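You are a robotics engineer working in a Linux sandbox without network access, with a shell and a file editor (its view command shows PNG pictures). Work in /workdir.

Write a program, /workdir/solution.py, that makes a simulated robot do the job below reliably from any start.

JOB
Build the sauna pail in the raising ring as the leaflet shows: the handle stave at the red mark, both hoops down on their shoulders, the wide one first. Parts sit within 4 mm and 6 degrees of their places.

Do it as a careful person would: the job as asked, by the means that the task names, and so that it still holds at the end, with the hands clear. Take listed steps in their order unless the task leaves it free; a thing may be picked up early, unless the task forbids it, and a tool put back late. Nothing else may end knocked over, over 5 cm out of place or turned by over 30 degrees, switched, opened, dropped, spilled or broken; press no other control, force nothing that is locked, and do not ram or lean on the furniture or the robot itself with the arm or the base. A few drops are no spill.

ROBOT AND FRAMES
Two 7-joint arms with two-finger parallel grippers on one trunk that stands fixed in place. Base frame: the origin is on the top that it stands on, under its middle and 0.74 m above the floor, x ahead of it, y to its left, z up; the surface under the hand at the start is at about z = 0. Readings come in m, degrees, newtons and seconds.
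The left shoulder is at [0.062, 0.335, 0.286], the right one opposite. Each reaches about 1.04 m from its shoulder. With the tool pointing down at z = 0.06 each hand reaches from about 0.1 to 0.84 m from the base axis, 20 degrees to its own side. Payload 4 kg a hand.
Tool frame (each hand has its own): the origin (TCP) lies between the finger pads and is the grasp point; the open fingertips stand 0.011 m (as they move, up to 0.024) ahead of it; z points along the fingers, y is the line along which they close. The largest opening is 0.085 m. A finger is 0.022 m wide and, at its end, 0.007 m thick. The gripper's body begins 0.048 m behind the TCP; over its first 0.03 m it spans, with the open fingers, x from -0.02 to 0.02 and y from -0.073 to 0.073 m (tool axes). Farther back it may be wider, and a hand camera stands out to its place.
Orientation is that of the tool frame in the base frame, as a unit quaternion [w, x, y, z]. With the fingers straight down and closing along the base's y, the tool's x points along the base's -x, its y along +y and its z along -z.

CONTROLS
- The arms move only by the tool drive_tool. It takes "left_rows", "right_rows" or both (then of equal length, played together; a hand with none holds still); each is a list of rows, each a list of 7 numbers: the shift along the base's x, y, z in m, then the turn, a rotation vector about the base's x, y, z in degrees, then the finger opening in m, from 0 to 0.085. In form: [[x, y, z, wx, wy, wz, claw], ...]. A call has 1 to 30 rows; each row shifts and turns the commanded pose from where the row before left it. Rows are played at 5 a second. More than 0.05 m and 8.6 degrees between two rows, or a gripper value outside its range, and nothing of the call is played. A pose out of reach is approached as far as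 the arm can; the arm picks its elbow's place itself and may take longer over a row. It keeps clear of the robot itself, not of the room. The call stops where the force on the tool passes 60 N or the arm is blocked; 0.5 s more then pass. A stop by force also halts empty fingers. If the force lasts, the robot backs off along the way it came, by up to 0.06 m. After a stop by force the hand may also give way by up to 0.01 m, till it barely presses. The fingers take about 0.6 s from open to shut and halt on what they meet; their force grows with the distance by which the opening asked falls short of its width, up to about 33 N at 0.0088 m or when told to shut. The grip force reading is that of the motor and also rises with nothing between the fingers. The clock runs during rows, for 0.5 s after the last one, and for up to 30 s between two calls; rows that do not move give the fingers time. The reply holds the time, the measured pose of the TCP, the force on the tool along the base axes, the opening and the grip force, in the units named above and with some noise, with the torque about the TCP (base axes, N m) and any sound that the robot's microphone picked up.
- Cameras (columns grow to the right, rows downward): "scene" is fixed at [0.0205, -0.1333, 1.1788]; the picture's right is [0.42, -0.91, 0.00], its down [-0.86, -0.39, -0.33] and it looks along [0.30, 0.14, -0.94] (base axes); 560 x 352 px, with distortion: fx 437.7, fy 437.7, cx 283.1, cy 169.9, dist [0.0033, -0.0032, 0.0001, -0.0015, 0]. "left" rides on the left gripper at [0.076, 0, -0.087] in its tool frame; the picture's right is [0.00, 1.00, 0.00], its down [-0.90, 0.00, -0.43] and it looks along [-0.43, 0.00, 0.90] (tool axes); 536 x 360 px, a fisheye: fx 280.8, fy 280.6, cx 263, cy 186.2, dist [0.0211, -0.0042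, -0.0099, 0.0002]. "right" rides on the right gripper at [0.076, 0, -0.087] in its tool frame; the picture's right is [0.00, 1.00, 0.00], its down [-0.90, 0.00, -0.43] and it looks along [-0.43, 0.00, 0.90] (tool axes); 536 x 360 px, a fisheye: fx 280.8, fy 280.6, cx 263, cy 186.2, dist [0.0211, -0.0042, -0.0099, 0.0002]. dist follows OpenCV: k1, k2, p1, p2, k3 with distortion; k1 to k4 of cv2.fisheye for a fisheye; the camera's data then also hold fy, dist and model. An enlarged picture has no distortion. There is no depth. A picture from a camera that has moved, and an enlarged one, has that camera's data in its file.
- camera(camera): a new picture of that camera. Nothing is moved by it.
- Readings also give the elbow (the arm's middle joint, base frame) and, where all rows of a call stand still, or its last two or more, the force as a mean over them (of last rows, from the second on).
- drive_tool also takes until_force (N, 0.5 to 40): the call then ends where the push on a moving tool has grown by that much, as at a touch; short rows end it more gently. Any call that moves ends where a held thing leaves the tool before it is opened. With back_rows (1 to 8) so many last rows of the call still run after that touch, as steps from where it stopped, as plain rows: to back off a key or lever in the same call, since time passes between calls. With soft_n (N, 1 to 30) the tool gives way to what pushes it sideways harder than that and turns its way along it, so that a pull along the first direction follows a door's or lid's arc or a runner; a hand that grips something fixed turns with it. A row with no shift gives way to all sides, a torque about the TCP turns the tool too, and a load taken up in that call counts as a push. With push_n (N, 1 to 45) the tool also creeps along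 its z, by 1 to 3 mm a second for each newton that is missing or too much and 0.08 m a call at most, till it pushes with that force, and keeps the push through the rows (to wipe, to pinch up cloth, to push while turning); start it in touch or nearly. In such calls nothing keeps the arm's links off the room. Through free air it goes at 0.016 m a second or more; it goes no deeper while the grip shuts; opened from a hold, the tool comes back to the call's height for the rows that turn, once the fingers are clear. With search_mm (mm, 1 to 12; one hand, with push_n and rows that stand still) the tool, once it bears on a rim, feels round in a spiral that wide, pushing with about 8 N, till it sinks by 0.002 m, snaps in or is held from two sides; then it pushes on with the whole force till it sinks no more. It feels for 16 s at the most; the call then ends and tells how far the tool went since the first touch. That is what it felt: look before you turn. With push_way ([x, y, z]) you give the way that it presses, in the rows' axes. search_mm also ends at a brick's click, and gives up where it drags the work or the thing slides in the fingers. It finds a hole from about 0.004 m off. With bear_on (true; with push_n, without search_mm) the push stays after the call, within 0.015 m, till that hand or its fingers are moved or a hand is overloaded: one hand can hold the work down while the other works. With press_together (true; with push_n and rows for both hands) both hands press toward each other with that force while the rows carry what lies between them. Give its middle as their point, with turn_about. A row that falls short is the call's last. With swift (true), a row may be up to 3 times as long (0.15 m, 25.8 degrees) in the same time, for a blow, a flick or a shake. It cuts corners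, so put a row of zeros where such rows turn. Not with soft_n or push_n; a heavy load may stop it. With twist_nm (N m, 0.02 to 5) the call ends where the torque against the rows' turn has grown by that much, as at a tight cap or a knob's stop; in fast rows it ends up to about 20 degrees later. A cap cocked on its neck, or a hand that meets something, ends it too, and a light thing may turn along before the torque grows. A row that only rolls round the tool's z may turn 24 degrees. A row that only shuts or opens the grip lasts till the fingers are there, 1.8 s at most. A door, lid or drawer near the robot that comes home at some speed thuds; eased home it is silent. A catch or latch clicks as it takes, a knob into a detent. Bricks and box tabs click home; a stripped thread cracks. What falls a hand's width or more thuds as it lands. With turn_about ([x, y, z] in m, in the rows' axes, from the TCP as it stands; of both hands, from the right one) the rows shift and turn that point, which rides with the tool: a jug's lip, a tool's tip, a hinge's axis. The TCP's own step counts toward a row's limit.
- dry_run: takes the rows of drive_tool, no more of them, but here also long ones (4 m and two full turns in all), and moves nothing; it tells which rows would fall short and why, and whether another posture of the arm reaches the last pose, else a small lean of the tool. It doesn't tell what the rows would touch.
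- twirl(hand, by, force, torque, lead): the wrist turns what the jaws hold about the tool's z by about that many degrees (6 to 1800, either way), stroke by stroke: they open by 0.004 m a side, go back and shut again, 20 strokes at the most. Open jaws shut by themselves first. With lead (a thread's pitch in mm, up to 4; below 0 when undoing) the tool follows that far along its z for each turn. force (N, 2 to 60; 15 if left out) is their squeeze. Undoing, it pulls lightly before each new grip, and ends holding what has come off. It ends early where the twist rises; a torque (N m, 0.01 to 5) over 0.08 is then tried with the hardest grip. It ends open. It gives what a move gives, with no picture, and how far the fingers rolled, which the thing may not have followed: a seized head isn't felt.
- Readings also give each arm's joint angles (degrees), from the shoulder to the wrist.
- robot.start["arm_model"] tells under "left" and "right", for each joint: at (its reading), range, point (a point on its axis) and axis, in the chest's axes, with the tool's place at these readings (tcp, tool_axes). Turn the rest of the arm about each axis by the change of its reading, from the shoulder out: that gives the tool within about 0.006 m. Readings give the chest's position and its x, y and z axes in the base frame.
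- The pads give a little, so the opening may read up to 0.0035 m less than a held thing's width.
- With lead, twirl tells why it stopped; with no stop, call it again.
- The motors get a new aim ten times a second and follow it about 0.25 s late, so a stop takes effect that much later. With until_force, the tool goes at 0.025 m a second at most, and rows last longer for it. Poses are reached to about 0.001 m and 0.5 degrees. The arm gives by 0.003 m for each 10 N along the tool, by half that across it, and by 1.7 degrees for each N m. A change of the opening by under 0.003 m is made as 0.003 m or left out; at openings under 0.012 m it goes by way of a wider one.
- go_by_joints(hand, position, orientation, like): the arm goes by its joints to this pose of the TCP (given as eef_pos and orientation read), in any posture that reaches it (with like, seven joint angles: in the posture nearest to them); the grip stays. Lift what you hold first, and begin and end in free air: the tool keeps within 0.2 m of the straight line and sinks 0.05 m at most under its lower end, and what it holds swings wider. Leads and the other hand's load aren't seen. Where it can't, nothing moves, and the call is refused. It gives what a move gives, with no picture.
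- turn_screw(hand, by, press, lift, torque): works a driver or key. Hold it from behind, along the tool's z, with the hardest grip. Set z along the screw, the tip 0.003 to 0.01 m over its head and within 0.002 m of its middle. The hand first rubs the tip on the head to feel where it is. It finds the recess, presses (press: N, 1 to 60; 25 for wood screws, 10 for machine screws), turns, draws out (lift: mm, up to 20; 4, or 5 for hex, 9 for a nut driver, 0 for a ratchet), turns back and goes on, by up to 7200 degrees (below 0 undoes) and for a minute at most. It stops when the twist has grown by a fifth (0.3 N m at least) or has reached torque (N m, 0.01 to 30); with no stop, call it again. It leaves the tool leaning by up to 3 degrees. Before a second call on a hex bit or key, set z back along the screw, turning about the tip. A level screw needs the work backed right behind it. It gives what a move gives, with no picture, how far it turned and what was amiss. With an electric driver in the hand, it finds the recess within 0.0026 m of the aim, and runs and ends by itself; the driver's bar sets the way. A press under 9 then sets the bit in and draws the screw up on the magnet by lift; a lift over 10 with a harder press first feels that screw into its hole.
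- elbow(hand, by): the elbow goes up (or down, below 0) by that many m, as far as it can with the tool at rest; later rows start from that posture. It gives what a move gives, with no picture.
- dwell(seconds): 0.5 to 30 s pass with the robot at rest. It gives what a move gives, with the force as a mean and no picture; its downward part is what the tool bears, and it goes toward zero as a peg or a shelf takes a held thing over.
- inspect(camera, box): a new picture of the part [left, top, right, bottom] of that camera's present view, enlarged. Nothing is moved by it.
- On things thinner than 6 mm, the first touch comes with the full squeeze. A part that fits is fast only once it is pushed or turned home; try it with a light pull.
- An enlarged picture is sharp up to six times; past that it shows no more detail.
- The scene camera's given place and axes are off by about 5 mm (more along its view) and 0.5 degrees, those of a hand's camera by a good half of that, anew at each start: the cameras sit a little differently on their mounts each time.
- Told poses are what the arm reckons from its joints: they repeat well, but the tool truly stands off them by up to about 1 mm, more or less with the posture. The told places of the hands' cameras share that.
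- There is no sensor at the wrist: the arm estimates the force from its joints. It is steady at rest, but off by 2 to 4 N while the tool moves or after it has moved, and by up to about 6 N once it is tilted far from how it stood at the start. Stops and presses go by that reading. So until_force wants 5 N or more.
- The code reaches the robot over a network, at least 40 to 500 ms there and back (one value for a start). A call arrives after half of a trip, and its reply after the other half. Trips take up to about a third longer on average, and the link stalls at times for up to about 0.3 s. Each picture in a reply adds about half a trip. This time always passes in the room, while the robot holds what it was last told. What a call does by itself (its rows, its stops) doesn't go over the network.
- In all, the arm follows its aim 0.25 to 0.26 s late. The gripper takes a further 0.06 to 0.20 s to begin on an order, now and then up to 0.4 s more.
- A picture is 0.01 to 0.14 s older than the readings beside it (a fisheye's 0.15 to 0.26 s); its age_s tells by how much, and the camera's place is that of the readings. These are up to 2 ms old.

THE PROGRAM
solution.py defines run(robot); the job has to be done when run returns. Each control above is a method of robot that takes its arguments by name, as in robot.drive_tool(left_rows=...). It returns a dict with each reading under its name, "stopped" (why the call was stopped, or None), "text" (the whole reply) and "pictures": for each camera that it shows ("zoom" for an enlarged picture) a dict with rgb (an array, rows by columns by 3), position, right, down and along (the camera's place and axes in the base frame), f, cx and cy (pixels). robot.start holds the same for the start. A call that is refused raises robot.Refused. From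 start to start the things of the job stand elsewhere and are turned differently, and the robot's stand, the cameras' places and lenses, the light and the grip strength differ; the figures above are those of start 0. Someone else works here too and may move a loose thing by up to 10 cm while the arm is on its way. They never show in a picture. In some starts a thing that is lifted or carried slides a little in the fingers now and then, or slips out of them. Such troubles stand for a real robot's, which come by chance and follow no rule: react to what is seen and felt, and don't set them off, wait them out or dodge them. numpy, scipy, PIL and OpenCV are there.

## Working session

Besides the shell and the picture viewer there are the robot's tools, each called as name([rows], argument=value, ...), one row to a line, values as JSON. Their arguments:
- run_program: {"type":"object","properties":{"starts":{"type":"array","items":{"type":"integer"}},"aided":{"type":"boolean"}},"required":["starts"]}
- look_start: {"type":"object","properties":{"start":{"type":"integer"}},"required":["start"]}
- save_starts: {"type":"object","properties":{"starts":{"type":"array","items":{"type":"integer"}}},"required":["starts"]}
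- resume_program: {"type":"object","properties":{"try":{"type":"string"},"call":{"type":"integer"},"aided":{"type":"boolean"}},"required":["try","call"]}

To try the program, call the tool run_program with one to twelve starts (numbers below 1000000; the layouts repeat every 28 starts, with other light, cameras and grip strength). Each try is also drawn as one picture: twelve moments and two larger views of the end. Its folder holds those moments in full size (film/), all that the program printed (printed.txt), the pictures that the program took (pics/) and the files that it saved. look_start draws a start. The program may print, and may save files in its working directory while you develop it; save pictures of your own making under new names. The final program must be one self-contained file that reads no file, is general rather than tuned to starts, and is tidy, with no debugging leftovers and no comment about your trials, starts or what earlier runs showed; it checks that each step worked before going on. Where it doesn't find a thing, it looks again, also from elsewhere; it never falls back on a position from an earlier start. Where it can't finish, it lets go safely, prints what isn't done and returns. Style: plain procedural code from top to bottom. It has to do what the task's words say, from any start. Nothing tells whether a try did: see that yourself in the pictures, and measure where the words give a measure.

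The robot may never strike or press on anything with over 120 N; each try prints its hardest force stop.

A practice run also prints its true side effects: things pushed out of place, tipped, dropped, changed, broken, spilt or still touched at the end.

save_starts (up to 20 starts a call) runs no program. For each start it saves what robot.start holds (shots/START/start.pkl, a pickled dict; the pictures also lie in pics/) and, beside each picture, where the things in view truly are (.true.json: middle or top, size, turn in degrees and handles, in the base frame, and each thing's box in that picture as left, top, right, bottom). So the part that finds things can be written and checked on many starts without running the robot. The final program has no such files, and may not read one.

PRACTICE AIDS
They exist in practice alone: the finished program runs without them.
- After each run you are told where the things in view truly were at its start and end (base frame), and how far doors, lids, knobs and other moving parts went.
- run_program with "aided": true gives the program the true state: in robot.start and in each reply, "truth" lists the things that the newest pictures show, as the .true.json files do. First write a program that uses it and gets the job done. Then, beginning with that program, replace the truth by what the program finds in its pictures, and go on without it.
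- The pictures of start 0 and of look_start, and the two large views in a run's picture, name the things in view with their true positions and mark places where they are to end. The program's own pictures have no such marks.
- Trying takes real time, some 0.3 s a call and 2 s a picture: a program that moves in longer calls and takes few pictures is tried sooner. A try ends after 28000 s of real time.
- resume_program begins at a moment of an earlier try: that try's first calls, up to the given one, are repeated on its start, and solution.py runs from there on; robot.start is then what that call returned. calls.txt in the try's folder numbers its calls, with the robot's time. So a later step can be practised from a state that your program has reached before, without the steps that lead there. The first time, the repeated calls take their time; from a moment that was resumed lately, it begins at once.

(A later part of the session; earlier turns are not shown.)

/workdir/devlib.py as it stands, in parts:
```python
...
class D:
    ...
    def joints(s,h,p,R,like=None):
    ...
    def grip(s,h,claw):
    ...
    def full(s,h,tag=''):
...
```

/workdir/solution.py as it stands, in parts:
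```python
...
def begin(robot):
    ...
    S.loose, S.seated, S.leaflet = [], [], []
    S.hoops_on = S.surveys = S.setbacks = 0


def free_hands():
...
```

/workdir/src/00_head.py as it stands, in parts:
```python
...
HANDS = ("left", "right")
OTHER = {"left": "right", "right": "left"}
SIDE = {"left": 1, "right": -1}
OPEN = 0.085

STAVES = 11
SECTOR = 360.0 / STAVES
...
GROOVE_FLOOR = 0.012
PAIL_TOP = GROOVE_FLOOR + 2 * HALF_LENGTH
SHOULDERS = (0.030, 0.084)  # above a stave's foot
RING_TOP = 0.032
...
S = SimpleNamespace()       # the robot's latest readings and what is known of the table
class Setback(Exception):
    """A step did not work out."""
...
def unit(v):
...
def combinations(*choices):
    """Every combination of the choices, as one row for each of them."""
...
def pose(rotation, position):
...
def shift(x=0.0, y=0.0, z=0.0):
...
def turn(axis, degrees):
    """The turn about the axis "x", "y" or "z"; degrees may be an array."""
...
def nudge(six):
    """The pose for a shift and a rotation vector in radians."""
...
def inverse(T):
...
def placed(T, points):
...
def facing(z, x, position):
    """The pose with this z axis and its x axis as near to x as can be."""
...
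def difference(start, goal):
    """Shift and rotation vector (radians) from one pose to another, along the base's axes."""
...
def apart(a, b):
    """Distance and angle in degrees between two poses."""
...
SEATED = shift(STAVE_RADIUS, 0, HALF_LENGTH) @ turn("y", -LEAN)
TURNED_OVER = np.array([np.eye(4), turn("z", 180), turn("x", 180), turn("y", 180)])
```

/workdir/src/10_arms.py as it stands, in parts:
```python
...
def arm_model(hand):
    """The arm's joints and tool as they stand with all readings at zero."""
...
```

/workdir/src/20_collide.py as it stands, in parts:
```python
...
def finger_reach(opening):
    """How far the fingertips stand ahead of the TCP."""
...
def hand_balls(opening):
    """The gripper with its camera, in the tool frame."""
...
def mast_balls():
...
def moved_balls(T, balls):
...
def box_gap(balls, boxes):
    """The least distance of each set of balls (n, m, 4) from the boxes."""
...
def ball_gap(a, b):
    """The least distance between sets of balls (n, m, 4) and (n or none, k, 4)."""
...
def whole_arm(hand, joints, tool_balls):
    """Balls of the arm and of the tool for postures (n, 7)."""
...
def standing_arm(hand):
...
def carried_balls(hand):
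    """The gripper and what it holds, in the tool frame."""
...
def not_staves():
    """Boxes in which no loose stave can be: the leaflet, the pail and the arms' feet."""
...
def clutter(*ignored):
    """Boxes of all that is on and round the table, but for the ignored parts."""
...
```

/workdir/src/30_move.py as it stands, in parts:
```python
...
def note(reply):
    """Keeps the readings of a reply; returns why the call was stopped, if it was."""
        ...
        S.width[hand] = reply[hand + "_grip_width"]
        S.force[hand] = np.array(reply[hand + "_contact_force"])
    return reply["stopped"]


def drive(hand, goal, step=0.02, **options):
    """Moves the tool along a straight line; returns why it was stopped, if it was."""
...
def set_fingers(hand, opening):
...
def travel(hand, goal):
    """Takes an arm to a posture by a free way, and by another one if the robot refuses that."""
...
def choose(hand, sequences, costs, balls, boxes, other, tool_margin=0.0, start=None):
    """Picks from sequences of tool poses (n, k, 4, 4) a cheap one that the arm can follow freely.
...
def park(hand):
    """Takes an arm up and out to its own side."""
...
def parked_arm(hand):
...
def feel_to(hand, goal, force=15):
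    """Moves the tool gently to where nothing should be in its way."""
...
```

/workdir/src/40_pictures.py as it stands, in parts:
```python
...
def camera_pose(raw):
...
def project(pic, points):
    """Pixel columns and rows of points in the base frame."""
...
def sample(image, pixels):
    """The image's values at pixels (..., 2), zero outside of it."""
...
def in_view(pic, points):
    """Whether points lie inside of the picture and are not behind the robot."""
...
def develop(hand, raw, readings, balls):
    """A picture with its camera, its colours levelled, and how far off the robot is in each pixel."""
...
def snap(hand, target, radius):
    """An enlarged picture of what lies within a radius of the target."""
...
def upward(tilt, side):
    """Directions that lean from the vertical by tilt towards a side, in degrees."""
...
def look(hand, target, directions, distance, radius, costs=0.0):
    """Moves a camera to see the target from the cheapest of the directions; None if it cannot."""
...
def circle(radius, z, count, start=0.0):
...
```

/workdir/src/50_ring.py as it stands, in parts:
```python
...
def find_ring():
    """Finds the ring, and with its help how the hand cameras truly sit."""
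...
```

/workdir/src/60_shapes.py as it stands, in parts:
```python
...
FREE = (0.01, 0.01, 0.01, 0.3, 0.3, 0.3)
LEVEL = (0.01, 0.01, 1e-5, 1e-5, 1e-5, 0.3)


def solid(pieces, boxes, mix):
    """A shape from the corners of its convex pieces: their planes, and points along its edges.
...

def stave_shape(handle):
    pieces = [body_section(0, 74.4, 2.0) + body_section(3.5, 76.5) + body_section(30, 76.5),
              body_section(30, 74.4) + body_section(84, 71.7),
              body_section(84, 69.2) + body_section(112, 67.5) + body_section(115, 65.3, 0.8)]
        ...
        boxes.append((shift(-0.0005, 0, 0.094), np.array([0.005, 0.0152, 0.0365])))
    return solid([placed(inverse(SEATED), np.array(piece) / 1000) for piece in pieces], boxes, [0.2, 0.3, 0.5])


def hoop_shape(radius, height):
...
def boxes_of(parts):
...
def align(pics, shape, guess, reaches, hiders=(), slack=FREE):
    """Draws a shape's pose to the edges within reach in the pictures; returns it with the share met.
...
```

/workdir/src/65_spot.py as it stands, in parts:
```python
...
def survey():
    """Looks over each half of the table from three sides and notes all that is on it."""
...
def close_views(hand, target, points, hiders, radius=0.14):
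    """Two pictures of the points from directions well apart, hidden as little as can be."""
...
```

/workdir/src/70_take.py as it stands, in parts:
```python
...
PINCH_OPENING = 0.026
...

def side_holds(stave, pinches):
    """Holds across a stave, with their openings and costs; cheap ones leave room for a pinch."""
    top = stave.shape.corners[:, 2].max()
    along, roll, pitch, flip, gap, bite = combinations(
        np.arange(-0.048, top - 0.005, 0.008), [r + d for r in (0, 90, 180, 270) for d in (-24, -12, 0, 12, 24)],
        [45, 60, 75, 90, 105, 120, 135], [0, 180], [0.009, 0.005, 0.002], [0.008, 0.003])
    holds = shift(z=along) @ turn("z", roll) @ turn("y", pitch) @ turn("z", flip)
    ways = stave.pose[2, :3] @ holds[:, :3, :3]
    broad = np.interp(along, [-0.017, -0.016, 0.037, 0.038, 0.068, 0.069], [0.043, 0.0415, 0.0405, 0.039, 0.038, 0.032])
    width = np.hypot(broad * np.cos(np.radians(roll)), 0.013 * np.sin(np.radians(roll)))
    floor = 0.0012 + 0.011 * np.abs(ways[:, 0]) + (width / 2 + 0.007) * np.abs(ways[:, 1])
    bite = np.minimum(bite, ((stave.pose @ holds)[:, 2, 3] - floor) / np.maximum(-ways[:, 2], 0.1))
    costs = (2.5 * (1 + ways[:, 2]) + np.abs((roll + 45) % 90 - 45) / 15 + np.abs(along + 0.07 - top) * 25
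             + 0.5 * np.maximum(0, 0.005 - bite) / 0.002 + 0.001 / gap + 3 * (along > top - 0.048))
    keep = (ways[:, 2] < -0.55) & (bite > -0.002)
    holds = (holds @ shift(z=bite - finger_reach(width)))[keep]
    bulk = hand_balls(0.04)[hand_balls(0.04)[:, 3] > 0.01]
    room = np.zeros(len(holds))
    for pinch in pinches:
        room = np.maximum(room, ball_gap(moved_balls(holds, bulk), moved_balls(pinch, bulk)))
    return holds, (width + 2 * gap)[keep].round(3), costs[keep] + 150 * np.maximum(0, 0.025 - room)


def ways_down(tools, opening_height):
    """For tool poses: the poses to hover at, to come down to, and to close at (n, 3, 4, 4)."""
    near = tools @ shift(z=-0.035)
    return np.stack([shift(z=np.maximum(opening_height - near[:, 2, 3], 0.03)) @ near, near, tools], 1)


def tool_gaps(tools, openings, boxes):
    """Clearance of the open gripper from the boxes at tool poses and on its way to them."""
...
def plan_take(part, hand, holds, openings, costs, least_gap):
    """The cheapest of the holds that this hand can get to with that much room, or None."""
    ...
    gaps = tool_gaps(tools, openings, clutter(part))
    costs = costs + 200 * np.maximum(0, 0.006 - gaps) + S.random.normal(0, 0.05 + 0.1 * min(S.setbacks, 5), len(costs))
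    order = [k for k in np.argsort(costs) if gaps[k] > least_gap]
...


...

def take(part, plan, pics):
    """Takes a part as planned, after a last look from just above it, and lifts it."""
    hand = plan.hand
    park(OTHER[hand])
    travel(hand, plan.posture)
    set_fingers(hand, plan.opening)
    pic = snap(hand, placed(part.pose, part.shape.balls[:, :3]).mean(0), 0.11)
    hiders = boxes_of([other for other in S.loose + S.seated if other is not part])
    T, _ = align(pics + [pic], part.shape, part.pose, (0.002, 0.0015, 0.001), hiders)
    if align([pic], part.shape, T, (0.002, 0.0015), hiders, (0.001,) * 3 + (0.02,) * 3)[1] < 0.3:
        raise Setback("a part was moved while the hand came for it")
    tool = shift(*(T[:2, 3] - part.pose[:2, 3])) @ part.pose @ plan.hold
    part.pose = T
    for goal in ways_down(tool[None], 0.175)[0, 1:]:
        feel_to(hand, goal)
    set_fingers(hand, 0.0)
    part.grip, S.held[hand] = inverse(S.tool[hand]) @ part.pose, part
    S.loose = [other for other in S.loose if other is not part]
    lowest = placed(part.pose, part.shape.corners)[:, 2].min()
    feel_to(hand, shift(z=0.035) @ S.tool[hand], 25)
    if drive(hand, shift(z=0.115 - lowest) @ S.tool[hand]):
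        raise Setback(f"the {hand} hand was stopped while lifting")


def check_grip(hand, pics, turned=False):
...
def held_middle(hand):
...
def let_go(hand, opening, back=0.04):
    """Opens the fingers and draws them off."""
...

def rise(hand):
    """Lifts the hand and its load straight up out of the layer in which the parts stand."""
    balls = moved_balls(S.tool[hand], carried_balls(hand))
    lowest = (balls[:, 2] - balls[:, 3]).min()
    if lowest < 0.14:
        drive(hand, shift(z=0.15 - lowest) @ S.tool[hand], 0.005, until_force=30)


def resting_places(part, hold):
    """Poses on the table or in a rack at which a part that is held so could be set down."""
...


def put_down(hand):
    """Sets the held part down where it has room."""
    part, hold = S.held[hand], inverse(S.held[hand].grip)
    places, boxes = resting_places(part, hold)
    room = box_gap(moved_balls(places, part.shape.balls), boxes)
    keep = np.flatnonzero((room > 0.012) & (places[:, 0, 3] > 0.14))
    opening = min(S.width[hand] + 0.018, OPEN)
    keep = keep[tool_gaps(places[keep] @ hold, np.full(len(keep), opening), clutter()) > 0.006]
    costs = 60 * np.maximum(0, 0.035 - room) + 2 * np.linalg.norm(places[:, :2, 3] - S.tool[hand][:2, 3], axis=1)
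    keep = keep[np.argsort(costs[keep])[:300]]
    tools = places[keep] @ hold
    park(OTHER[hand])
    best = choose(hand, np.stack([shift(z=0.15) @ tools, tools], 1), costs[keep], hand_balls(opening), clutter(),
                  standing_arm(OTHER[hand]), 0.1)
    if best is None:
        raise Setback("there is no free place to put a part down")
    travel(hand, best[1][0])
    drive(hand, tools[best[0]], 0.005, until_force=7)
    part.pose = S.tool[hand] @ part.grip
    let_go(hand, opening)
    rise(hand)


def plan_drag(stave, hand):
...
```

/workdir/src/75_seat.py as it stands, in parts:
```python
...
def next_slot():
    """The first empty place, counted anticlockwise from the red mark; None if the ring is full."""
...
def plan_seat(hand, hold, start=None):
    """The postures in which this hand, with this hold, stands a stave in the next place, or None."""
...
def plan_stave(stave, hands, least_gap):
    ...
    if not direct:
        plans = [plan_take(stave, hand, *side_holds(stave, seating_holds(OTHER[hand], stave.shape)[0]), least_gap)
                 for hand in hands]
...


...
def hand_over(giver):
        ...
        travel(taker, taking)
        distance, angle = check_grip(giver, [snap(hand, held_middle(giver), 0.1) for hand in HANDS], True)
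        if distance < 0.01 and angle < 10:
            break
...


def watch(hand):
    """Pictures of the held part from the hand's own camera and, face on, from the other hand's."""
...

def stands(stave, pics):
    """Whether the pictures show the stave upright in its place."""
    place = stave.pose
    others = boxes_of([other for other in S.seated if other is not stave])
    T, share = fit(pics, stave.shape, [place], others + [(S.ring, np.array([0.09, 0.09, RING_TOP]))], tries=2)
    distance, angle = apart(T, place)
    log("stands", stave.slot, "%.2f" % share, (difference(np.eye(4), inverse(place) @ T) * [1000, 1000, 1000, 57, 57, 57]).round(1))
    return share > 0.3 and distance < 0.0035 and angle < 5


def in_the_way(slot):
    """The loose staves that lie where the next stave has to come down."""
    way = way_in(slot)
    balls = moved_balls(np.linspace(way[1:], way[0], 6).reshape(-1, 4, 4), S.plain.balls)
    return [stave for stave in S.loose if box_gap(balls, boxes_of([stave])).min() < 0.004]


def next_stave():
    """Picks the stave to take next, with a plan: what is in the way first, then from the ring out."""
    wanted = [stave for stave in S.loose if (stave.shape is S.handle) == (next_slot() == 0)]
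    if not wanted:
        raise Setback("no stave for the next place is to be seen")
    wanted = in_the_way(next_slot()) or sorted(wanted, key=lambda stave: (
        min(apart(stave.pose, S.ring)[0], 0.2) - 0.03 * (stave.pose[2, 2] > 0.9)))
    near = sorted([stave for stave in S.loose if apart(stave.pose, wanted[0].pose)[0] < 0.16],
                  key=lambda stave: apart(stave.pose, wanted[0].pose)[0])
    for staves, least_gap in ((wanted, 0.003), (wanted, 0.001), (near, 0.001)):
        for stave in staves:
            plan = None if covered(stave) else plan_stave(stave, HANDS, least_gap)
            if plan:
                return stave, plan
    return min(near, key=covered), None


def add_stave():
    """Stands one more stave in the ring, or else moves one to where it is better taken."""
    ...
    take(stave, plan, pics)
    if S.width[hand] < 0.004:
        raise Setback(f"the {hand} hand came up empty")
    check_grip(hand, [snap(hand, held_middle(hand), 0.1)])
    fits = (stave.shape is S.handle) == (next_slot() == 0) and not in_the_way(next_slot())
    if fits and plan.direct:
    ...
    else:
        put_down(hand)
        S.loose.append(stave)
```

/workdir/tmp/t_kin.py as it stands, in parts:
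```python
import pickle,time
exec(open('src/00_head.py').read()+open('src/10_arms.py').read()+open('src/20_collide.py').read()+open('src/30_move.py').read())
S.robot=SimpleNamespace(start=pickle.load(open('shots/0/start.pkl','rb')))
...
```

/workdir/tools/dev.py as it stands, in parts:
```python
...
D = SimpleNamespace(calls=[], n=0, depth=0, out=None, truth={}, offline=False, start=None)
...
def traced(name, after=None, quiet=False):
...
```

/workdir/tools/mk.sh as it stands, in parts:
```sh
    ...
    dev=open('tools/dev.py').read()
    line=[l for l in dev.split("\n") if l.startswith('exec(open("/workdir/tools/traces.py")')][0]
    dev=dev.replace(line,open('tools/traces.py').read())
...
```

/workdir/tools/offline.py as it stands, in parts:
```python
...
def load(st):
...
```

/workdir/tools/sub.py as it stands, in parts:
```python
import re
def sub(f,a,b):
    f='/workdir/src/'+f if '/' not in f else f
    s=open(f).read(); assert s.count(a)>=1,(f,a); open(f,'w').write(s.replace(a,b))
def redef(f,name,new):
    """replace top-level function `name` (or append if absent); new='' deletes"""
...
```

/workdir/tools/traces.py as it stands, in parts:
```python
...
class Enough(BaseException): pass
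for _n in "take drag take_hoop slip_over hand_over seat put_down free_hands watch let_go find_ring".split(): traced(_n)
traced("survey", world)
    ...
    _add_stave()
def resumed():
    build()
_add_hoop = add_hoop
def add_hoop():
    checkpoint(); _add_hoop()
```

View /workdir/tmp/a.png

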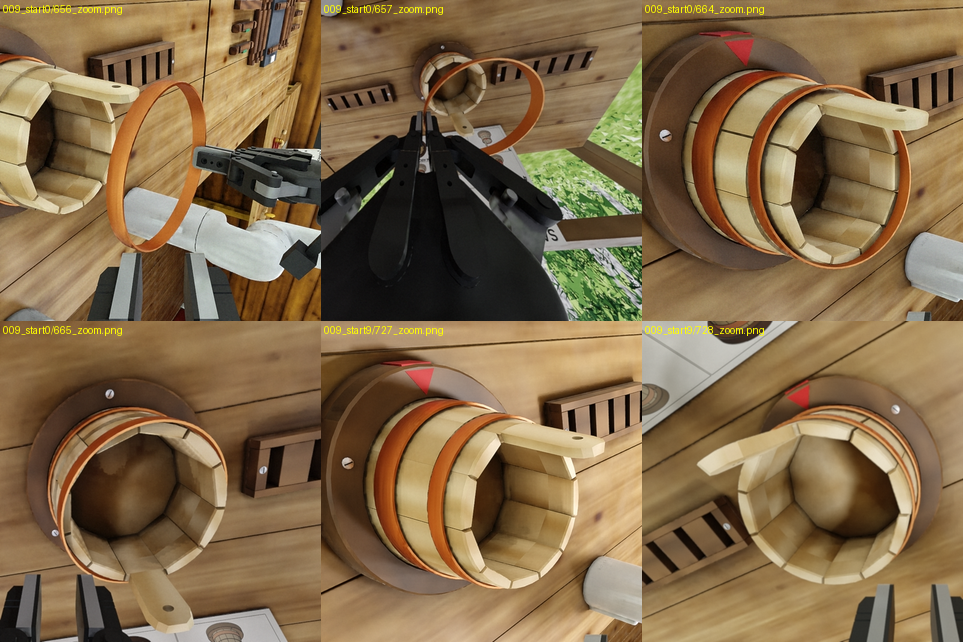

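```bash
cd /workdir && cp -r src tmp/src_009 && cat > tmp/e1.py <<'E'
exec(open('/workdir/tools/sub.py').read())
# ---- shapes
sub('60_shapes.py','LEVEL = (0.01, 0.01, 1e-5, 1e-5, 1e-5, 0.3)\n','LEVEL = (0.01, 0.01, 1e-5, 1e-5, 1e-5, 0.3)\nPINCHED = (1e-5, 0.01, 0.01, 0.3, 1e-5, 1e-5)\n')
sub('60_shapes.py','''    return solid([placed(inverse(SEATED), np.array(piece) / 1000) for piece in pieces], boxes, [0.2, 0.3, 0.5])
''','''    shape = solid([placed(inverse(SEATED), np.array(piece) / 1000) for piece in pieces], boxes, [0.2, 0.3, 0.5])
    shape.midplane = shift(-0.0013) @ turn("y", 1.3) if handle else shift(-0.0007)
    return shape
''')
sub('60_shapes.py','def stave_shape(handle):\n','def stave_shape(handle):\n    """A stave, with the plane that lies midway between two pads that pinch its top."""\n')
redef('60_shapes.py','fit','''
def fit(pics, shape, guesses, hiders=(), finest=0.001, tries=6, slack=FREE):
    """The best alignment from any of the guesses, shaken a few times out of false matches."""
    reaches = [r for r in (0.006, 0.004, 0.003, 0.002, 0.0015) if r > finest] + [finest]
    fits = [align(pics, shape, guess, reaches, hiders, slack) for guess in guesses]
    for k in range(tries):
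        fits.sort(key=lambda result: -result[1])
        if fits[0][1] < 0.2:
            break
        second = k % 3 == 1 and len(fits) > 1
        jolt = nudge(S.random.normal(0, np.minimum(slack, [0.0025, 0.0007, 0.002, 0.01, 0.03, 0.07])))
        fits[second] = max(fits[second], align(pics, shape, fits[second][0] @ jolt, reaches[2:], hiders, slack),
                           key=lambda result: result[1])
    return max(fits, key=lambda result: result[1])
''')
# ---- take
redef('70_take.py','side_holds','''
def side_holds(stave, pinches):
    """Holds across a stave, with their openings and costs.

    Cheap ones reach well past the stave's widest line and leave room for one of the pinches."""
    top = stave.shape.corners[:, 2].max()
    along, side, roll, pitch, flip, gap, bite = combinations(
        np.arange(-0.048, top - 0.005, 0.008), [0, 90, 180, 270], [-24, -12, -6, 0, 6, 12, 24],
        [45, 60, 75, 90, 105, 120, 135], [0, 180], [0.009, 0.005, 0.002], [0.012, 0.008, 0.005, 0.001])
    holds = shift(z=along) @ turn("z", side + roll) @ turn("y", pitch) @ turn("z", flip)
    ways = stave.pose[2, :3] @ holds[:, :3, :3]
    broad = np.interp(along, [-0.017, -0.016, 0.037, 0.038, 0.068, 0.069], [0.043, 0.0415, 0.0405, 0.039, 0.038, 0.032])
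    width = np.where(side % 180, 0.013, broad)
    floor = 0.011 * np.abs(ways[:, 0]) + (width / 2 + 0.005) * np.abs(ways[:, 1]) - 0.0003
    bite = np.minimum(bite, ((stave.pose @ holds)[:, 2, 3] - floor) / np.maximum(-ways[:, 2], 0.1))
    widest = 0.0025 * np.cos(np.radians(side)) + width / 2 * np.abs(np.sin(np.radians(roll)))
    past = bite * np.sin(np.radians(pitch)) + 0.007 * np.abs(np.cos(np.radians(pitch))) - widest
    costs = (2.5 * (1 + ways[:, 2]) + np.abs(roll) / 12 + np.abs(pitch - 90) / 90 + np.abs(along + 0.07 - top) * 25
             + 700 * np.maximum(0, 0.004 - past) - 30 * past + 0.001 / gap + 3 * (along > top - 0.048))
    keep = (ways[:, 2] < -0.55) & (past > 0.0005)
    holds = (holds @ shift(z=bite - finger_reach(width)))[keep]
    bulk = hand_balls(0.04)[hand_balls(0.04)[:, 3] > 0.01]
    room = np.zeros(len(holds))
    for pinch in pinches:
        room = np.maximum(room, ball_gap(moved_balls(holds, bulk), moved_balls(pinch, bulk)))
    openings = width + 2 * gap + 0.04 * (side % 180 > 0) * np.abs(np.sin(np.radians(roll)))
    return holds, openings[keep].round(3), costs[keep] + 150 * np.maximum(0, 0.025 - room)
''')
sub('70_take.py','0.05 + 0.1 * min(S.setbacks, 5)','0.03 + 0.15 * max(S.setbacks - 1, 0)')
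redef('70_take.py','take','''
def take(part, plan, pics):
    """Takes a part as planned, after a last look from just above it, and lifts it."""
    hand = plan.hand
    park(OTHER[hand])
    travel(hand, plan.posture)
    set_fingers(hand, plan.opening)
    pic = snap(hand, placed(part.pose, part.shape.balls[:, :3]).mean(0), 0.11)
    hiders = boxes_of([other for other in S.loose + S.seated if other is not part])
    T, _ = align(pics + [pic], part.shape, part.pose, (0.002, 0.0015, 0.001), hiders)
    share = align([pic], part.shape, T, (0.002, 0.0015), hiders, (0.001,) * 3 + (0.02,) * 3)[1]
    log("last look", "%.2f" % share)
    if share < 0.3:
        raise Setback("a part is no longer where it was measured")
    tool = shift(*(T[:2, 3] - part.pose[:2, 3])) @ part.pose @ plan.hold
    part.pose = T
    for goal in ways_down(tool[None], 0.175)[0, 1:]:
        feel_to(hand, goal)
    set_fingers(hand, 0.0)
    part.grip, S.held[hand] = inverse(S.tool[hand]) @ part.pose, part
    S.loose = [other for other in S.loose if other is not part]
    if rise(hand) or S.width[hand] < EMPTY:
        raise Setback(f"the {hand} hand did not lift its part")
''')
redef('70_take.py','check_grip','''
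def check_grip(hand, pics, grips, slack=FREE):
    """Measures how the hand holds its part: in one of these grips, or slid from the first of them."""
    part, tool = S.held[hand], S.tool[hand]
    T, share = fit(pics, part.shape, tool @ grips, tries=4, slack=slack)
    if share < 0.5:
        slides = S.random.normal(0, [0.007, 0, 0.007, 0, 0.2, 0.15 * (slack is FREE)], (16, 6))
        T, share = fit(pics, part.shape, [T, *(tool @ nudge(slides) @ grips[0])], slack=slack)
    log("grip share", "%.2f" % share)
    if share < 0.33:
        raise Setback(f"the {hand} hand does not hold its part as it should")
    before, part.grip = part.grip, inverse(tool) @ T
    return apart(before, part.grip)


def pinched_grips(stave):
    """The stave's grip with its top flat between the pads, and the same with its faces swapped."""
    middle = stave.grip @ stave.shape.midplane
    flat = facing(middle[:3, 2] * [1, 0, 1], middle[:3, 0] * [0, 1, 0], middle[:3, 3] * [1, 0, 1])
    return flat @ TURNED_OVER[:2] @ inverse(stave.shape.midplane)
''')
redef('70_take.py','rise','''
def rise(hand):
    """Lifts the hand and its load straight up above what stands round it; returns why it was stopped."""
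    balls = moved_balls(S.tool[hand], carried_balls(hand))
    at_handle = S.seated and ball_gap(balls * [1, 1, 0, 1], np.r_[way_in(0)[3, :2, 3], 0, 0.03][None]) < 0
    lift = (0.21 if at_handle else 0.14) - (balls[:, 2] - balls[:, 3]).min()
    return drive(hand, shift(z=lift) @ S.tool[hand], 0.005, until_force=25) if lift > 0.005 else None
''')
redef('70_take.py','resting_places','''
def resting_places(part):
    """Poses in which the held part touches the table: lying flat, or leaning if it is held by its end."""
    hold, rest = inverse(part.grip), np.eye(4)
    if part.shape in (S.plain, S.handle):
        axis, angle = min([(axis, angle) for axis in "yx" for angle in (90, -90)], key=lambda a: (turn(*a) @ hold)[2, 2])
        rest = turn(axis, angle if (turn(axis, angle) @ hold)[2, 2] < -0.5 else 0.6 * angle)
    tips = moved_balls(rest @ hold, hand_balls(0.04))
    lowest = min(placed(rest, part.shape.corners)[:, 2].min(), (tips[:, 2] - tips[:, 3]).min())
    x, y, angle = combinations(np.arange(-0.16, 0.33, 0.03), np.arange(-0.52, 0.53, 0.04), np.arange(0, 360, 30))
    return S.ring @ shift(x, y, -lowest) @ turn("z", angle) @ rest
''')
redef('70_take.py','put_down','''
def put_down(hand):
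    """Lays the held part down where it has room."""
    part, hold = S.held[hand], inverse(S.held[hand].grip)
    places = resting_places(part)
    room = box_gap(moved_balls(places, part.shape.balls) * [1, 1, 0.1, 1], clutter())
    keep = np.flatnonzero((room > 0.012) & (places[:, 0, 3] > 0.14))
    opening = min(S.width[hand] + 0.018, OPEN)
    keep = keep[tool_gaps(places[keep] @ hold, np.full(len(keep), opening), clutter()) > 0.006]
    costs = 60 * np.maximum(0, 0.045 - room) + 2 * np.linalg.norm(places[:, :2, 3] - S.tool[hand][:2, 3], axis=1)
    keep = keep[np.argsort(costs[keep])[:600]]
    tools = places[keep] @ hold
    park(OTHER[hand])
    best = choose(hand, np.stack([shift(z=0.15) @ tools, tools], 1), costs[keep], hand_balls(opening), clutter(),
                  standing_arm(OTHER[hand]), 0.1)
    if best is None:
        raise Setback("there is no free place to put a part down")
    travel(hand, best[1][0])
    drive(hand, tools[best[0]], 0.005, until_force=7)
    part.pose = S.tool[hand] @ part.grip
    let_go(hand, opening)
    rise(hand)
''')
sub('00_head.py','OPEN = 0.085\n','OPEN = 0.085\nEMPTY = 0.0015              # shut fingers that read less than this hold nothing\n')
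# ---- seat
sub('75_seat.py','[snap(hand, held_middle(giver), 0.1) for hand in HANDS], True)','[snap(hand, held_middle(giver), 0.1) for hand in HANDS],\n                                     stave.grip @ TURNED_OVER)')
redef('75_seat.py','way_in','''
def way_in(slot, outward=0.0):
    """A stave's poses over and outside of its place, beside its neighbours, between them, and home."""
    steps = shift([0.03, 0.014, outward, outward], 0, GROOVE_FLOOR + np.array([0.14, 0.033, 0.03, 0]))
    return S.ring @ turn("z", slot * SECTOR) @ steps @ SEATED
''')
redef('75_seat.py','seat','''
def present(hand):
    """Brings the pinched stave over the next place and measures there how it is held."""
    stave = S.held[hand]
    for _ in range(3):
        plan = plan_seat(hand, inverse(stave.grip))
        if plan is None:
            break
        if apart(S.tool[hand] @ stave.grip, way_in(next_slot())[0])[0] > 0.02 or S.tool[hand][2, 3] < 0.2 or _:
            park(OTHER[hand])
            travel(hand, plan[1][0])
        if check_grip(hand, watch(hand), pinched_grips(stave), PINCHED)[1] < 20 and plan_seat(hand, inverse(stave.grip)):
            return
    raise Setback("the stave cannot go in as it is held")


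def seat(hand):
    """Stands the held stave in the next place of the ring and checks that it stands there."""
    stave = S.held[hand]
    for outward in (-0.0004, -0.002, 0.0012, -0.0034):
        present(hand)
        way = way_in(next_slot(), outward)
        tools = way @ inverse(stave.grip)
        for goal in (tools[1], tools[2], shift(z=-0.002) @ tools[3]):
            if drive(hand, goal, 0.004, until_force=10):
                break
        if S.width[hand] < EMPTY:
            raise Setback("the stave slipped out on its way down")
        if (S.tool[hand] @ stave.grip)[2, 3] < way[3, 2, 3] + 0.004:
            break
        for goal in tools[2::-1]:
            if goal[2, 3] > S.tool[hand][2, 3] - 0.004:
                feel_to(hand, goal, 25)
    else:
        raise Setback("the stave does not go down into the groove")
    let_go(hand, PINCH_OPENING)
    drive(hand, shift(z=0.05) @ S.tool[hand])
    stave.pose, stave.slot = way_in(next_slot())[3], next_slot()
    S.seated.append(stave)
    if not stands(stave, [snap(side, stave.pose[:3, 3], 0.12) for side in HANDS]):
        rise(hand)
        check_pail()
''')
redef('75_seat.py','stands','''
def stands(stave, pics):
    """Whether the pictures show the stave upright in its place."""
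    hiders = boxes_of([other for other in S.seated if other is not stave]) + [(S.ring, np.array([0.09, 0.09, RING_TOP]))]
    T, share = fit(pics, stave.shape, [stave.pose], hiders, tries=2)
    off = difference(stave.pose, T)
    log("stands", stave.slot, "%.2f" % share, (difference(np.eye(4), inverse(stave.pose) @ T) * [1000, 1000, 1000, 57, 57, 57]).round(1))
    return share > 0.3 and np.linalg.norm(off * [1, 1, 0.4, 0.03, 0.03, 0.02]) < 0.0035


def pail_views(tilt):
    """Pictures of the pail from the left and from the right."""
    pics, sides = [], np.array([0, 20, -20, 40, -40])
    for hand in HANDS:
        park(OTHER[hand])
        pics.append(look(hand, placed(S.ring, [0, 0, 0.09]), upward([[tilt], [tilt - 8]], 90 * SIDE[hand] + sides),
                         0.33, 0.13, np.abs(sides) / 30 + [[0], [0.5]]))
    if not all(pics):
        raise Setback("the cameras get no view of the pail")
    return pics


def check_pail():
    """Makes sure that the staves in the ring stand in their places; any other counts as loose again."""
    doubtful = S.seated
    for tilt in (35, 20):
        pics = pail_views(tilt)
        doubtful = [stave for stave in doubtful if not stands(stave, pics)]
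        if not doubtful:
            return
    S.seated = [stave for stave in S.seated if not any(stave is one for one in doubtful)]
    raise Setback("a stave does not stand in its place")
''')
sub('75_seat.py','''    if S.width[hand] < 0.004:
        raise Setback(f"the {hand} hand came up empty")
    check_grip(hand, [snap(hand, held_middle(hand), 0.1)])
''','''    if not plan.direct:
        check_grip(hand, [snap(hand, held_middle(hand), 0.1)], stave.grip[None])
''')
sub('75_seat.py','''        put_down(hand)
        S.loose.append(stave)''','''        put_down(hand)
        survey()''')
E
python3 tmp/e1.py && cat > src/80_hoops.py <<'E'
# ---------------------------------------------------------------- putting the hoops on

def wall_holds(shape):
    """Holds that pinch a hoop's wall from above."""
    radius, _, half_height = shape.corners.max(0)
    angle, flip = combinations(np.arange(0, 360, 15), [90, -90])
    return (turn("z", angle) @ shift(radius - 0.0013, 0, half_height - 0.007) @ turn("x", 180) @ turn("z", flip)
            @ shift(z=-finger_reach(0.002)))


def take_hoop(hoop):
    """Measures a hoop from close by and lifts it by its wall; returns the hand that holds it."""
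    hand = HANDS[int(hoop.pose[1, 3] < 0)]
    park(OTHER[hand])
    hiders = not_staves() + boxes_of(S.loose)
    pics = close_views(hand, hoop.pose[:3, 3], placed(hoop.pose, hoop.shape.balls[:, :3]), hiders)
    hoop.pose, share = fit(pics, hoop.shape, [hoop.pose], hiders)
    log("hoop share", share)
    if share < 0.3:
        raise Setback("a hoop is not where it was seen")
    holds = wall_holds(hoop.shape)
    for hand in (hand, OTHER[hand]):
        plan = plan_take(hoop, hand, holds, np.full(len(holds), PINCH_OPENING), np.zeros(len(holds)), 0.002)
        if plan:
            take(hoop, plan, pics)
            check_grip(hand, [snap(hand, held_middle(hand), 0.1)], hoop.grip[None])
            return hand
    raise Setback("a hoop cannot be taken as it lies")


def way_over(hoop, angles):
    """Tool poses (n, 4, 4, 4) that put the hoop on, with the hand at these angles from the red mark.

    The hoop comes down tilted, hooks its far side behind the staves, and then sinks its near side."""
    radius, _, half_height = hoop.shape.corners.max(0)
    hold = inverse(hoop.grip)
    hold = shift(-radius, 0, half_height) @ turn("z", -np.degrees(np.arctan2(hold[1, 3], hold[0, 3]))) @ hold
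    bare = placed(hold, [0, 0, finger_reach(0.002)])[2]
    near_side = shift(radius + np.array([-0.002, -0.003, 0.0012, 0.0012]), 0,
                      PAIL_TOP + np.array([0.1, 0.005, 0.002, 0.0005 - bare]))
    return S.ring @ turn("z", angles)[:, None] @ near_side @ turn("y", [-6, -6, -6, -3]) @ hold


def slip_over(hand):
    """Lowers the held hoop over the handle and the staves' tops, and lets it slide down them."""
    hoop, angles = S.held[hand], np.arange(0.0, 360.0, 15.0)
    tools = way_over(hoop, angles)
    handle = boxes_of([stave for stave in S.seated if stave.slot == 0])
    gaps = tool_gaps(tools[:, -1], np.full(len(tools), PINCH_OPENING), handle + S.leaflet)
    park(OTHER[hand])
    best = choose(hand, tools, 100 * np.maximum(0, 0.04 - gaps), hand_balls(PINCH_OPENING), clutter(),
                  standing_arm(OTHER[hand]), 0.1)
    if best is None:
        raise Setback("the hand finds no way to lower the hoop")
    travel(hand, best[1][0])
    for _ in range(3):
        check_grip(hand, watch(hand), hoop.grip[None])
        tools = way_over(hoop, angles[best[:1],])[0]
        any(drive(hand, goal, 0.005, until_force=7) for goal in tools)
        if S.tool[hand][2, 3] < tools[-1, 2, 3] + 0.003:
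            break
        feel_to(hand, shift(z=tools[0, 2, 3] - S.tool[hand][2, 3]) @ S.tool[hand])
    else:
        raise Setback("the hoop does not go over the staves")
    let_go(hand, 0.016)
    rise(hand)


def rim(hoop, poses, side):
    """Points along the hoop's lower (-1) or upper (1) rim."""
    radius, _, half_height = hoop.shape.corners.max(0)
    return placed(poses, circle(radius, side * half_height, 36))


def find_on_pail(hoop, shoulder):
    """How the hoop hangs on the pail: where a copper-red band shows against the pale staves."""
    radius, _, half_height = hoop.shape.corners.max(0)
    lift, tilt, side = combinations(np.arange(-0.0015, 0.09, 0.0015), [0, 1, 2, 4, 7, 10, 13, 16, 20], np.arange(0, 360, 20))
    poses = S.ring @ turn("z", side) @ shift(z=shoulder + half_height + lift) @ turn("y", tilt)
    heights = rim(hoop, poses, -1)[..., 2]
    poses = poses[(heights.min(1) > shoulder - 0.002) & (heights.max(1) < PAIL_TOP + 0.006)]
    scores = 0.0
    for pic in pail_views(55):
        red = np.log((pic.rgb[..., 0] + 0.02) / (pic.rgb[..., 1] + 0.02))
        red = np.clip((red - np.median(red)) / 0.3, 0, 1)
        points = placed(poses, circle(radius, 0, 36))
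        front = (unit(points - poses[:, None, :3, 3]) * unit(pic.eye[:3, 3] - points)).sum(-1) > 0.25
        shown = front & in_view(pic, points)
        for z, weight in ((-half_height - 0.002, -1), (0.002 - half_height, 1), (half_height - 0.001, 1), (half_height + 0.004, -1)):
            colours = sample(red, project(pic, placed(poses, circle(radius, z, 36))))
            scores = scores + weight * (colours * shown).sum(1) / (4 * shown.sum(1) + 4)
    log("band score", "%.2f" % scores.max())
    if scores.max() < 0.4:
        raise Setback("the next hoop is neither on the table nor on the pail")
    return poses[scores.argmax()]


def press_hoop(hoop):
    """Presses the highest side of a hoop that has stuck on the staves down with shut fingers."""
    top = rim(hoop, hoop.pose, 1)
    point, tilt = (k.astype(int) for k in combinations(np.argsort(-top[:, 2])[:7], [12, 20, 30]))
    outward = np.degrees(np.arctan2(*(top[point] - S.ring[:3, 3]).T[1::-1]))
    touch = (shift(*top[point].T) @ turn("z", outward) @ turn("y", tilt) @ turn("x", 180)
             @ shift(0.0095, 0, -finger_reach(0)))
    sequences = shift(z=[0.15, 0.01]) @ touch[:, None]
    gaps = box_gap(moved_balls(sequences[:, 1], hand_balls(0)[hand_balls(0)[:, 3] > 0.01]), clutter(hoop))
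    costs = tilt / 20 + 300 * (top[:, 2].max() - top[point, 2]) + 1000 * np.maximum(0, 0.004 - gaps)
    plans = [(choose(hand, sequences, costs, hand_balls(0), clutter(), parked_arm(OTHER[hand]), 0.1), hand) for hand in HANDS]
    best, hand = min(plans, key=lambda plan: plan[0][2] if plan[0] else np.inf)
    if best is None:
        raise Setback("no hand gets to the hoop to press it down")
    park(OTHER[hand])
    travel(hand, best[1][0])
    set_fingers(hand, 0.0)
    feel_to(hand, sequences[best[0], 1])
    down = unit([np.cos(np.radians(outward[best[0]])), np.sin(np.radians(outward[best[0]])), -20])
    drive(hand, shift(*0.03 * down) @ S.tool[hand], 0.003, until_force=12)
    feel_to(hand, sequences[best[0], 0], 25)


def add_hoop():
    """Puts the next hoop on, and helps it down if it hangs on the staves' tops or sticks below them."""
    hoop, shoulder = S.hoops[S.hoops_on], GROOVE_FLOOR + SHOULDERS[S.hoops_on]
    if hoop.pose is not None:
        if S.hoops_on == 0:
            check_pail()
        slip_over(take_hoop(hoop))
    for _ in range(4):
        hoop.pose = find_on_pail(hoop, shoulder)
        highest = rim(hoop, hoop.pose, -1)[:, 2].max()
        if highest < shoulder + 0.003:
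            S.hoops_on += 1
            return
        if highest > PAIL_TOP - 0.004:
            slip_over(take_hoop(hoop))
        else:
            press_hoop(hoop)
    raise Setback("a hoop does not go down onto its shoulder")
E
cat > src/90_run.py <<'E'
# ---------------------------------------------------------------- the job

def begin(robot):
    S.robot, S.random = robot, np.random.default_rng(0)
    S.arms = {hand: arm_model(hand) for hand in HANDS}
    S.zeros = {hand: np.zeros(7) for hand in HANDS}
    S.mount_error = {hand: np.eye(4) for hand in HANDS}
    S.claw, S.held = dict.fromkeys(HANDS, OPEN), dict.fromkeys(HANDS)
    S.tool, S.joints, S.width, S.mount, S.parked, S.racks = {}, {}, {}, {}, {}, {}
    note(robot.start)
    for hand in HANDS:
        tool = pose(np.transpose(robot.start["arm_model"][hand]["tool_axes"]), robot.start[hand + "_eef_pos"])
        S.mount[hand] = inverse(tool) @ camera_pose(robot.start["pictures"][hand])
    S.plain, S.handle = stave_shape(False), stave_shape(True)
    S.hoops = [SimpleNamespace(shape=hoop_shape(*size), pose=None) for size in ((0.0772, 0.022), (0.0721, 0.014))]
    S.loose, S.seated, S.leaflet, S.ring_pics = [], [], [], []
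    S.hoops_on = S.surveys = S.setbacks = 0


def free_hands():
    """Gets both hands up and empty, laying down what they hold."""
    for hand in HANDS:
        if S.held[hand] is not None:
            set_fingers(hand, 0.0)
        if S.width[hand] < EMPTY:
            S.held[hand] = None
        if S.held[hand] is None and S.width[hand] < 0.02:
            set_fingers(hand, PINCH_OPENING)
        rise(hand)
    for hand in HANDS:
        if S.held[hand] is not None:
            put_down(hand)


def take_stock():
    """Frees the hands and finds out how everything stands."""
    free_hands()
    if not S.ring_pics:
        find_ring()
    if S.seated and not S.hoops_on and next_slot() is not None:
        check_pail()
    survey()


def build():
    """Works on until the pail is built, or until too many steps in a row have failed."""
    for _ in range(120):
        if S.hoops_on == 2 or S.setbacks == 8:
            break
        done = len(S.seated) + S.hoops_on
        try:
            if not S.stock_taken:
                take_stock()
                S.stock_taken = True
            if next_slot() is None:
                add_hoop()
            else:
                add_stave()
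        except (Setback, S.robot.Refused) as setback:
            print("Setback:", setback)
            S.setbacks, S.stock_taken = S.setbacks + 1, False
        if len(S.seated) + S.hoops_on > done:
            S.setbacks = 0


def withdraw():
    """Lets go of whatever is still held, low over the table, and takes the arms out of the way."""
    for step in (free_hands, lambda: park("left"), lambda: park("right")):
        try:
            step()
        except (Setback, S.robot.Refused) as setback:
            print("Setback:", setback)
    for hand in HANDS:
        if S.held[hand] is not None:
            drive(hand, shift(z=-S.tool[hand][2, 3]) @ S.tool[hand], 0.005, until_force=7)
            set_fingers(hand, OPEN)
            S.held[hand] = None
            rise(hand)


def run(robot):
    begin(robot)
    build()
    withdraw()
    missing = [f"{STAVES - len(S.seated)} of the staves"] * (len(S.seated) < STAVES)
    missing += ["the wide hoop", "the narrow hoop"][S.hoops_on:]
    print("Not in place: " + ", ".join(missing) if missing else "The pail is built.")
E
python3 - <<'E'
exec(open('/workdir/tools/sub.py').read())
sub('90_run.py','    S.hoops_on = S.surveys = S.setbacks = 0\n','    S.hoops_on = S.surveys = S.setbacks = 0\n    S.stock_taken = False\n')
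sub('30_move.py','        S.force[hand] = np.array(reply[hand + "_contact_force"])\n','')
sub('/workdir/tools/traces.py','def resumed():\n    build()','def resumed():\n    S.ring_pics = [0]; S.stock_taken = True; S.setbacks = 0; upgrade(); build(); withdraw()\ndef upgrade():\n    for shape, handle in ((S.plain, False), (S.handle, True)): vars(shape).update(vars(stave_shape(handle)))')
sub('/workdir/tools/traces.py','"take drag take_hoop slip_over hand_over seat put_down free_hands watch let_go find_ring"','"take drag take_hoop slip_over hand_over seat put_down free_hands find_ring press_hoop check_pail"')
open('/workdir/tools/traces.py','a').write('''traced("find_on_pail", lambda r, hoop, *a: "z %.4f tilt %.0f " % (r[2, 3], np.degrees(np.arccos(r[2, 2]))) + str([(t["name"], t["centre"], t.get("tilt")) for t in D.truth or [] if "hoop" in t["name"]]))
''')
E
tools/mk.sh dev && cat > tmp/t_hoop.py <<'E'
exec(open('tools/offline.py').read())
def runpics(r):
    C=pickle.load(open(f'runs/{r}/calls.pkl','rb')); files=sorted(glob.glob(f'runs/{r}/pics/*_zoom.png'),key=lambda f:int(f.split('/')[-1].split('_')[0]))
    old=int(r[:3])<10; n=0; out=[]; k=0; last=C[0][2]
    for name,kw,rep in C[1:]:
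        if isinstance(rep,str): n+=not old; continue
        n+=1
        if name=='inspect': out.append((n,kw['camera'],rep,files[k],last)); k+=1
        else: last=rep
    return out
def state(r,n):
    cks=sorted(int(f.split('_')[-1][:-4]) for f in glob.glob(f'runs/{r}/ck_*.pkl'))
    st,start=pickle.load(open(f'runs/{r}/ck_{max(c for c in cks if c<=n)}.pkl','rb')); vars(S).update(st); S.robot=SimpleNamespace(start=start)
    for shape, handle in ((S.plain, False), (S.handle, True)): vars(shape).update(vars(stave_shape(handle)))
def dev(p):
    n,hand,rep,f,last=p; note(last); raw=dict(rep['pictures']['zoom'],rgb=cv2.imread(f)[...,::-1])
    balls=[mast_balls()]
    for side in HANDS: balls+=[part[0] for part in whole_arm(side,S.joints[side][None],hand_balls(S.width[side]))]
    return develop(hand,raw,S.joints[hand]-S.zeros[hand],np.vstack(balls))
if __name__=='__main__' and sys.argv[0].endswith('t_hoop.py'):
  log=print
  for r in ('009_start0','009_start9'):
    P=runpics(r); state(r,P[-1][0]); pics=[dev(p) for p in P[-2:]]
    for use in (pics[:1],):
      pail_views=lambda t:use*2
      for k in (0,1):
        t0=time.time()
        try: T=find_on_pail(S.hoops[k],GROOVE_FLOOR+SHOULDERS[k]); print(r,k,T[2,3],np.degrees(np.arccos(T[2,2])),rim(S.hoops[k],T,-1)[:,2].max(),time.time()-t0)
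        except Setback as e: print(e)
    P=[p for p in P if p[0]>0]; pics=[dev(p) for p in P[-9:-7]]
E
OMP_NUM_THREADS=1 python3 tmp/t_hoop.py
```

```text
2010 lines
band score 0.79
009_start0 0 0.05299999999999999 0.9999999999999002 0.04334900113023797 0.21655583381652832
band score 0.62
009_start0 1 0.10750000000000001 4.000000000000042 0.10554649340513268 0.05467557907104492
band score 0.77
009_start9 0 0.122 10.000000000000012 0.12457275403275272 0.1765429973602295
band score 0.74
009_start9 1 0.10300000000000001 0.9999999999999002 0.09725938463803341 0.0506901741027832
```

```bash
cd /workdir && python3 - <<'E'
exec(open('/workdir/tools/sub.py').read())
redef('75_seat.py','present','''
def present(hand):
    """Brings the pinched stave over the next place and measures there how it is held."""
    stave = S.held[hand]
    plan = plan_seat(hand, inverse(stave.grip))
    for _ in range(2):
        if plan:
            park(OTHER[hand])
            travel(hand, plan[1][0])
            _, angle = check_grip(hand, watch(hand), pinched_grips(stave), PINCHED)
            plan = plan_seat(hand, inverse(stave.grip))
            if plan and angle < 20:
                return
    raise Setback("the stave cannot go in as it is held")
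''')
E
cat > tmp/t_pinch.py <<'E'
exec(open('tmp/t_hoop.py').read())
# watch pictures: pairs (side, own) taken while a hand holds a stave by its top over the ring
for r in sys.argv[1:]:
    P=runpics(r); L=open(f'runs/{r}/log.txt').read().split('\n')
    import re
    for i,l in enumerate(L):
        m=re.match(r'\[ *(\d+).*stands <stave \[(.*?)\]',l)
        if m:
            n=int(m[1]); state(r,n-1); pp=[p for p in P if n-2<p[0]<=n]; pics=[dev(p) for p in pp]
            k=next_slot(); res=[]
            st=SimpleNamespace(shape=S.plain if k else S.handle,pose=way_in(k)[3],slot=k); S.seated.append(st)
            out=[]; log=lambda *a:out.append(a[2])
            ok=[stands(s,pics) for s in S.seated]
            a=' '.join(o+('' if g else '!') for o,g in zip(out,ok)); out=[]
            if k<10:
                e=SimpleNamespace(shape=S.plain,pose=way_in(k+1)[3],slot=k+1); ok=stands(e,pics)
            print(r[4:],n,a,'| empty',out,ok if k<10 else '')
E
(OMP_NUM_THREADS=1 python3 tmp/t_pinch.py 009_start0 009_start2 > tmp/o0 &  OMP_NUM_THREADS=1 python3 tmp/t_pinch.py 009_start5 009_start9 > tmp/o1; wait); cat tmp/o0 tmp/o1
```

```text
start0 122 0.68 0.59 | empty ['0.26'] False
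start0 180 0.66 0.57 0.70 | empty ['0.22'] False
start0 251 0.58 0.66 0.66 0.68 | empty ['0.18'] False
start0 320 0.47 0.57 0.48 0.63 0.62 | empty ['0.23'] False
start0 359 0.66 0.63 0.60 0.44 0.65 0.59 | empty ['0.19'] False
start0 396 0.63 0.35! 0.59 0.50 0.48 0.57 0.63 | empty ['0.12'] False
start0 424 0.56 0.65 0.52! 0.55 0.65 0.64 0.55 0.67 | empty ['0.18'] False
start0 465 0.61 0.55 0.57 0.52 0.43 0.66 0.64 0.40! 0.62 | empty ['0.14'] False
start0 506 0.67 0.48 0.52! 0.43 0.58 0.68 0.50 0.59 0.41 0.64 | empty ['0.25'] False
start0 547 0.51 0.62 0.75 0.54! 0.56 0.63 0.34! 0.66 0.55 0.58 0.57 | empty [] 
start2 215 0.52 0.64 | empty ['0.18'] False
start2 259 0.64 0.26! 0.65 | empty ['0.24'] False
start2 304 0.51 0.69 0.61 0.67 | empty ['0.26'] False
start2 362 0.50 0.52 0.58 0.72 0.61 | empty ['0.23'] False
start2 408 0.71 0.58 0.56 0.58 0.33! 0.52 | empty ['0.18'] False
start2 482 0.65 0.63 0.57 0.56 0.36 0.56 0.54 | empty ['0.13'] False
start5 118 0.60 0.52 | empty ['0.12'] False
start5 218 0.61 0.53 0.62 | empty ['0.19'] False
start5 257 0.55 0.57 0.63 0.65 | empty ['0.16'] False
start5 298 0.49 0.56 0.65 0.49 0.40 | empty ['0.15'] False
start5 340 0.56 0.53 0.42 0.56 0.39! 0.67 | empty ['0.11'] False
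start5 445 0.58 0.45 0.25! 0.45 0.57 0.62 | empty ['0.10'] False
start5 563 0.54 0.46 0.48 0.43! 0.63 0.57 0.60 | empty ['0.10'] False
start5 604 0.48 0.43 0.45 0.00! 0.38 0.55 0.59 0.56 | empty ['0.13'] False
start5 646 0.51 0.47! 0.59 0.40! 0.29! 0.64 0.55 0.47 0.58 | empty ['0.15'] False
start5 698 0.59 0.44 0.58! 0.48! 0.53! 0.56! 0.47 0.50 0.53 0.59 | empty ['0.21'] False
start9 125 0.35 0.53 | empty ['0.22'] False
start9 155 0.64 0.58 0.74 | empty ['0.19'] False
start9 185 0.54 0.54 0.64 0.69 | empty ['0.22'] False
start9 272 0.64 0.50 0.67 0.55! 0.66 | empty ['0.18'] False
start9 380 0.62 0.40! 0.57 0.61 0.46 0.63 | empty ['0.16'] False
start9 421 0.55 0.38! 0.61 0.63 0.50 0.65 0.68 | empty ['0.16'] False
start9 468 0.52! 0.39! 0.35! 0.46 0.54 0.56 0.53 0.60 | empty ['0.15'] False
start9 513 0.55 0.33! 0.19! 0.42 0.52 0.39 0.58 0.60 0.67 | empty ['0.17'] False
start9 557 0.52 0.52 0.69! 0.45! 0.43 0.47! 0.46 0.45 0.45 0.60 | empty ['0.30'] False
start9 604 0.54 0.38 0.59 0.56 0.50 0.44 0.10! 0.23! 0.55 0.61 0.44 | empty [] 
```

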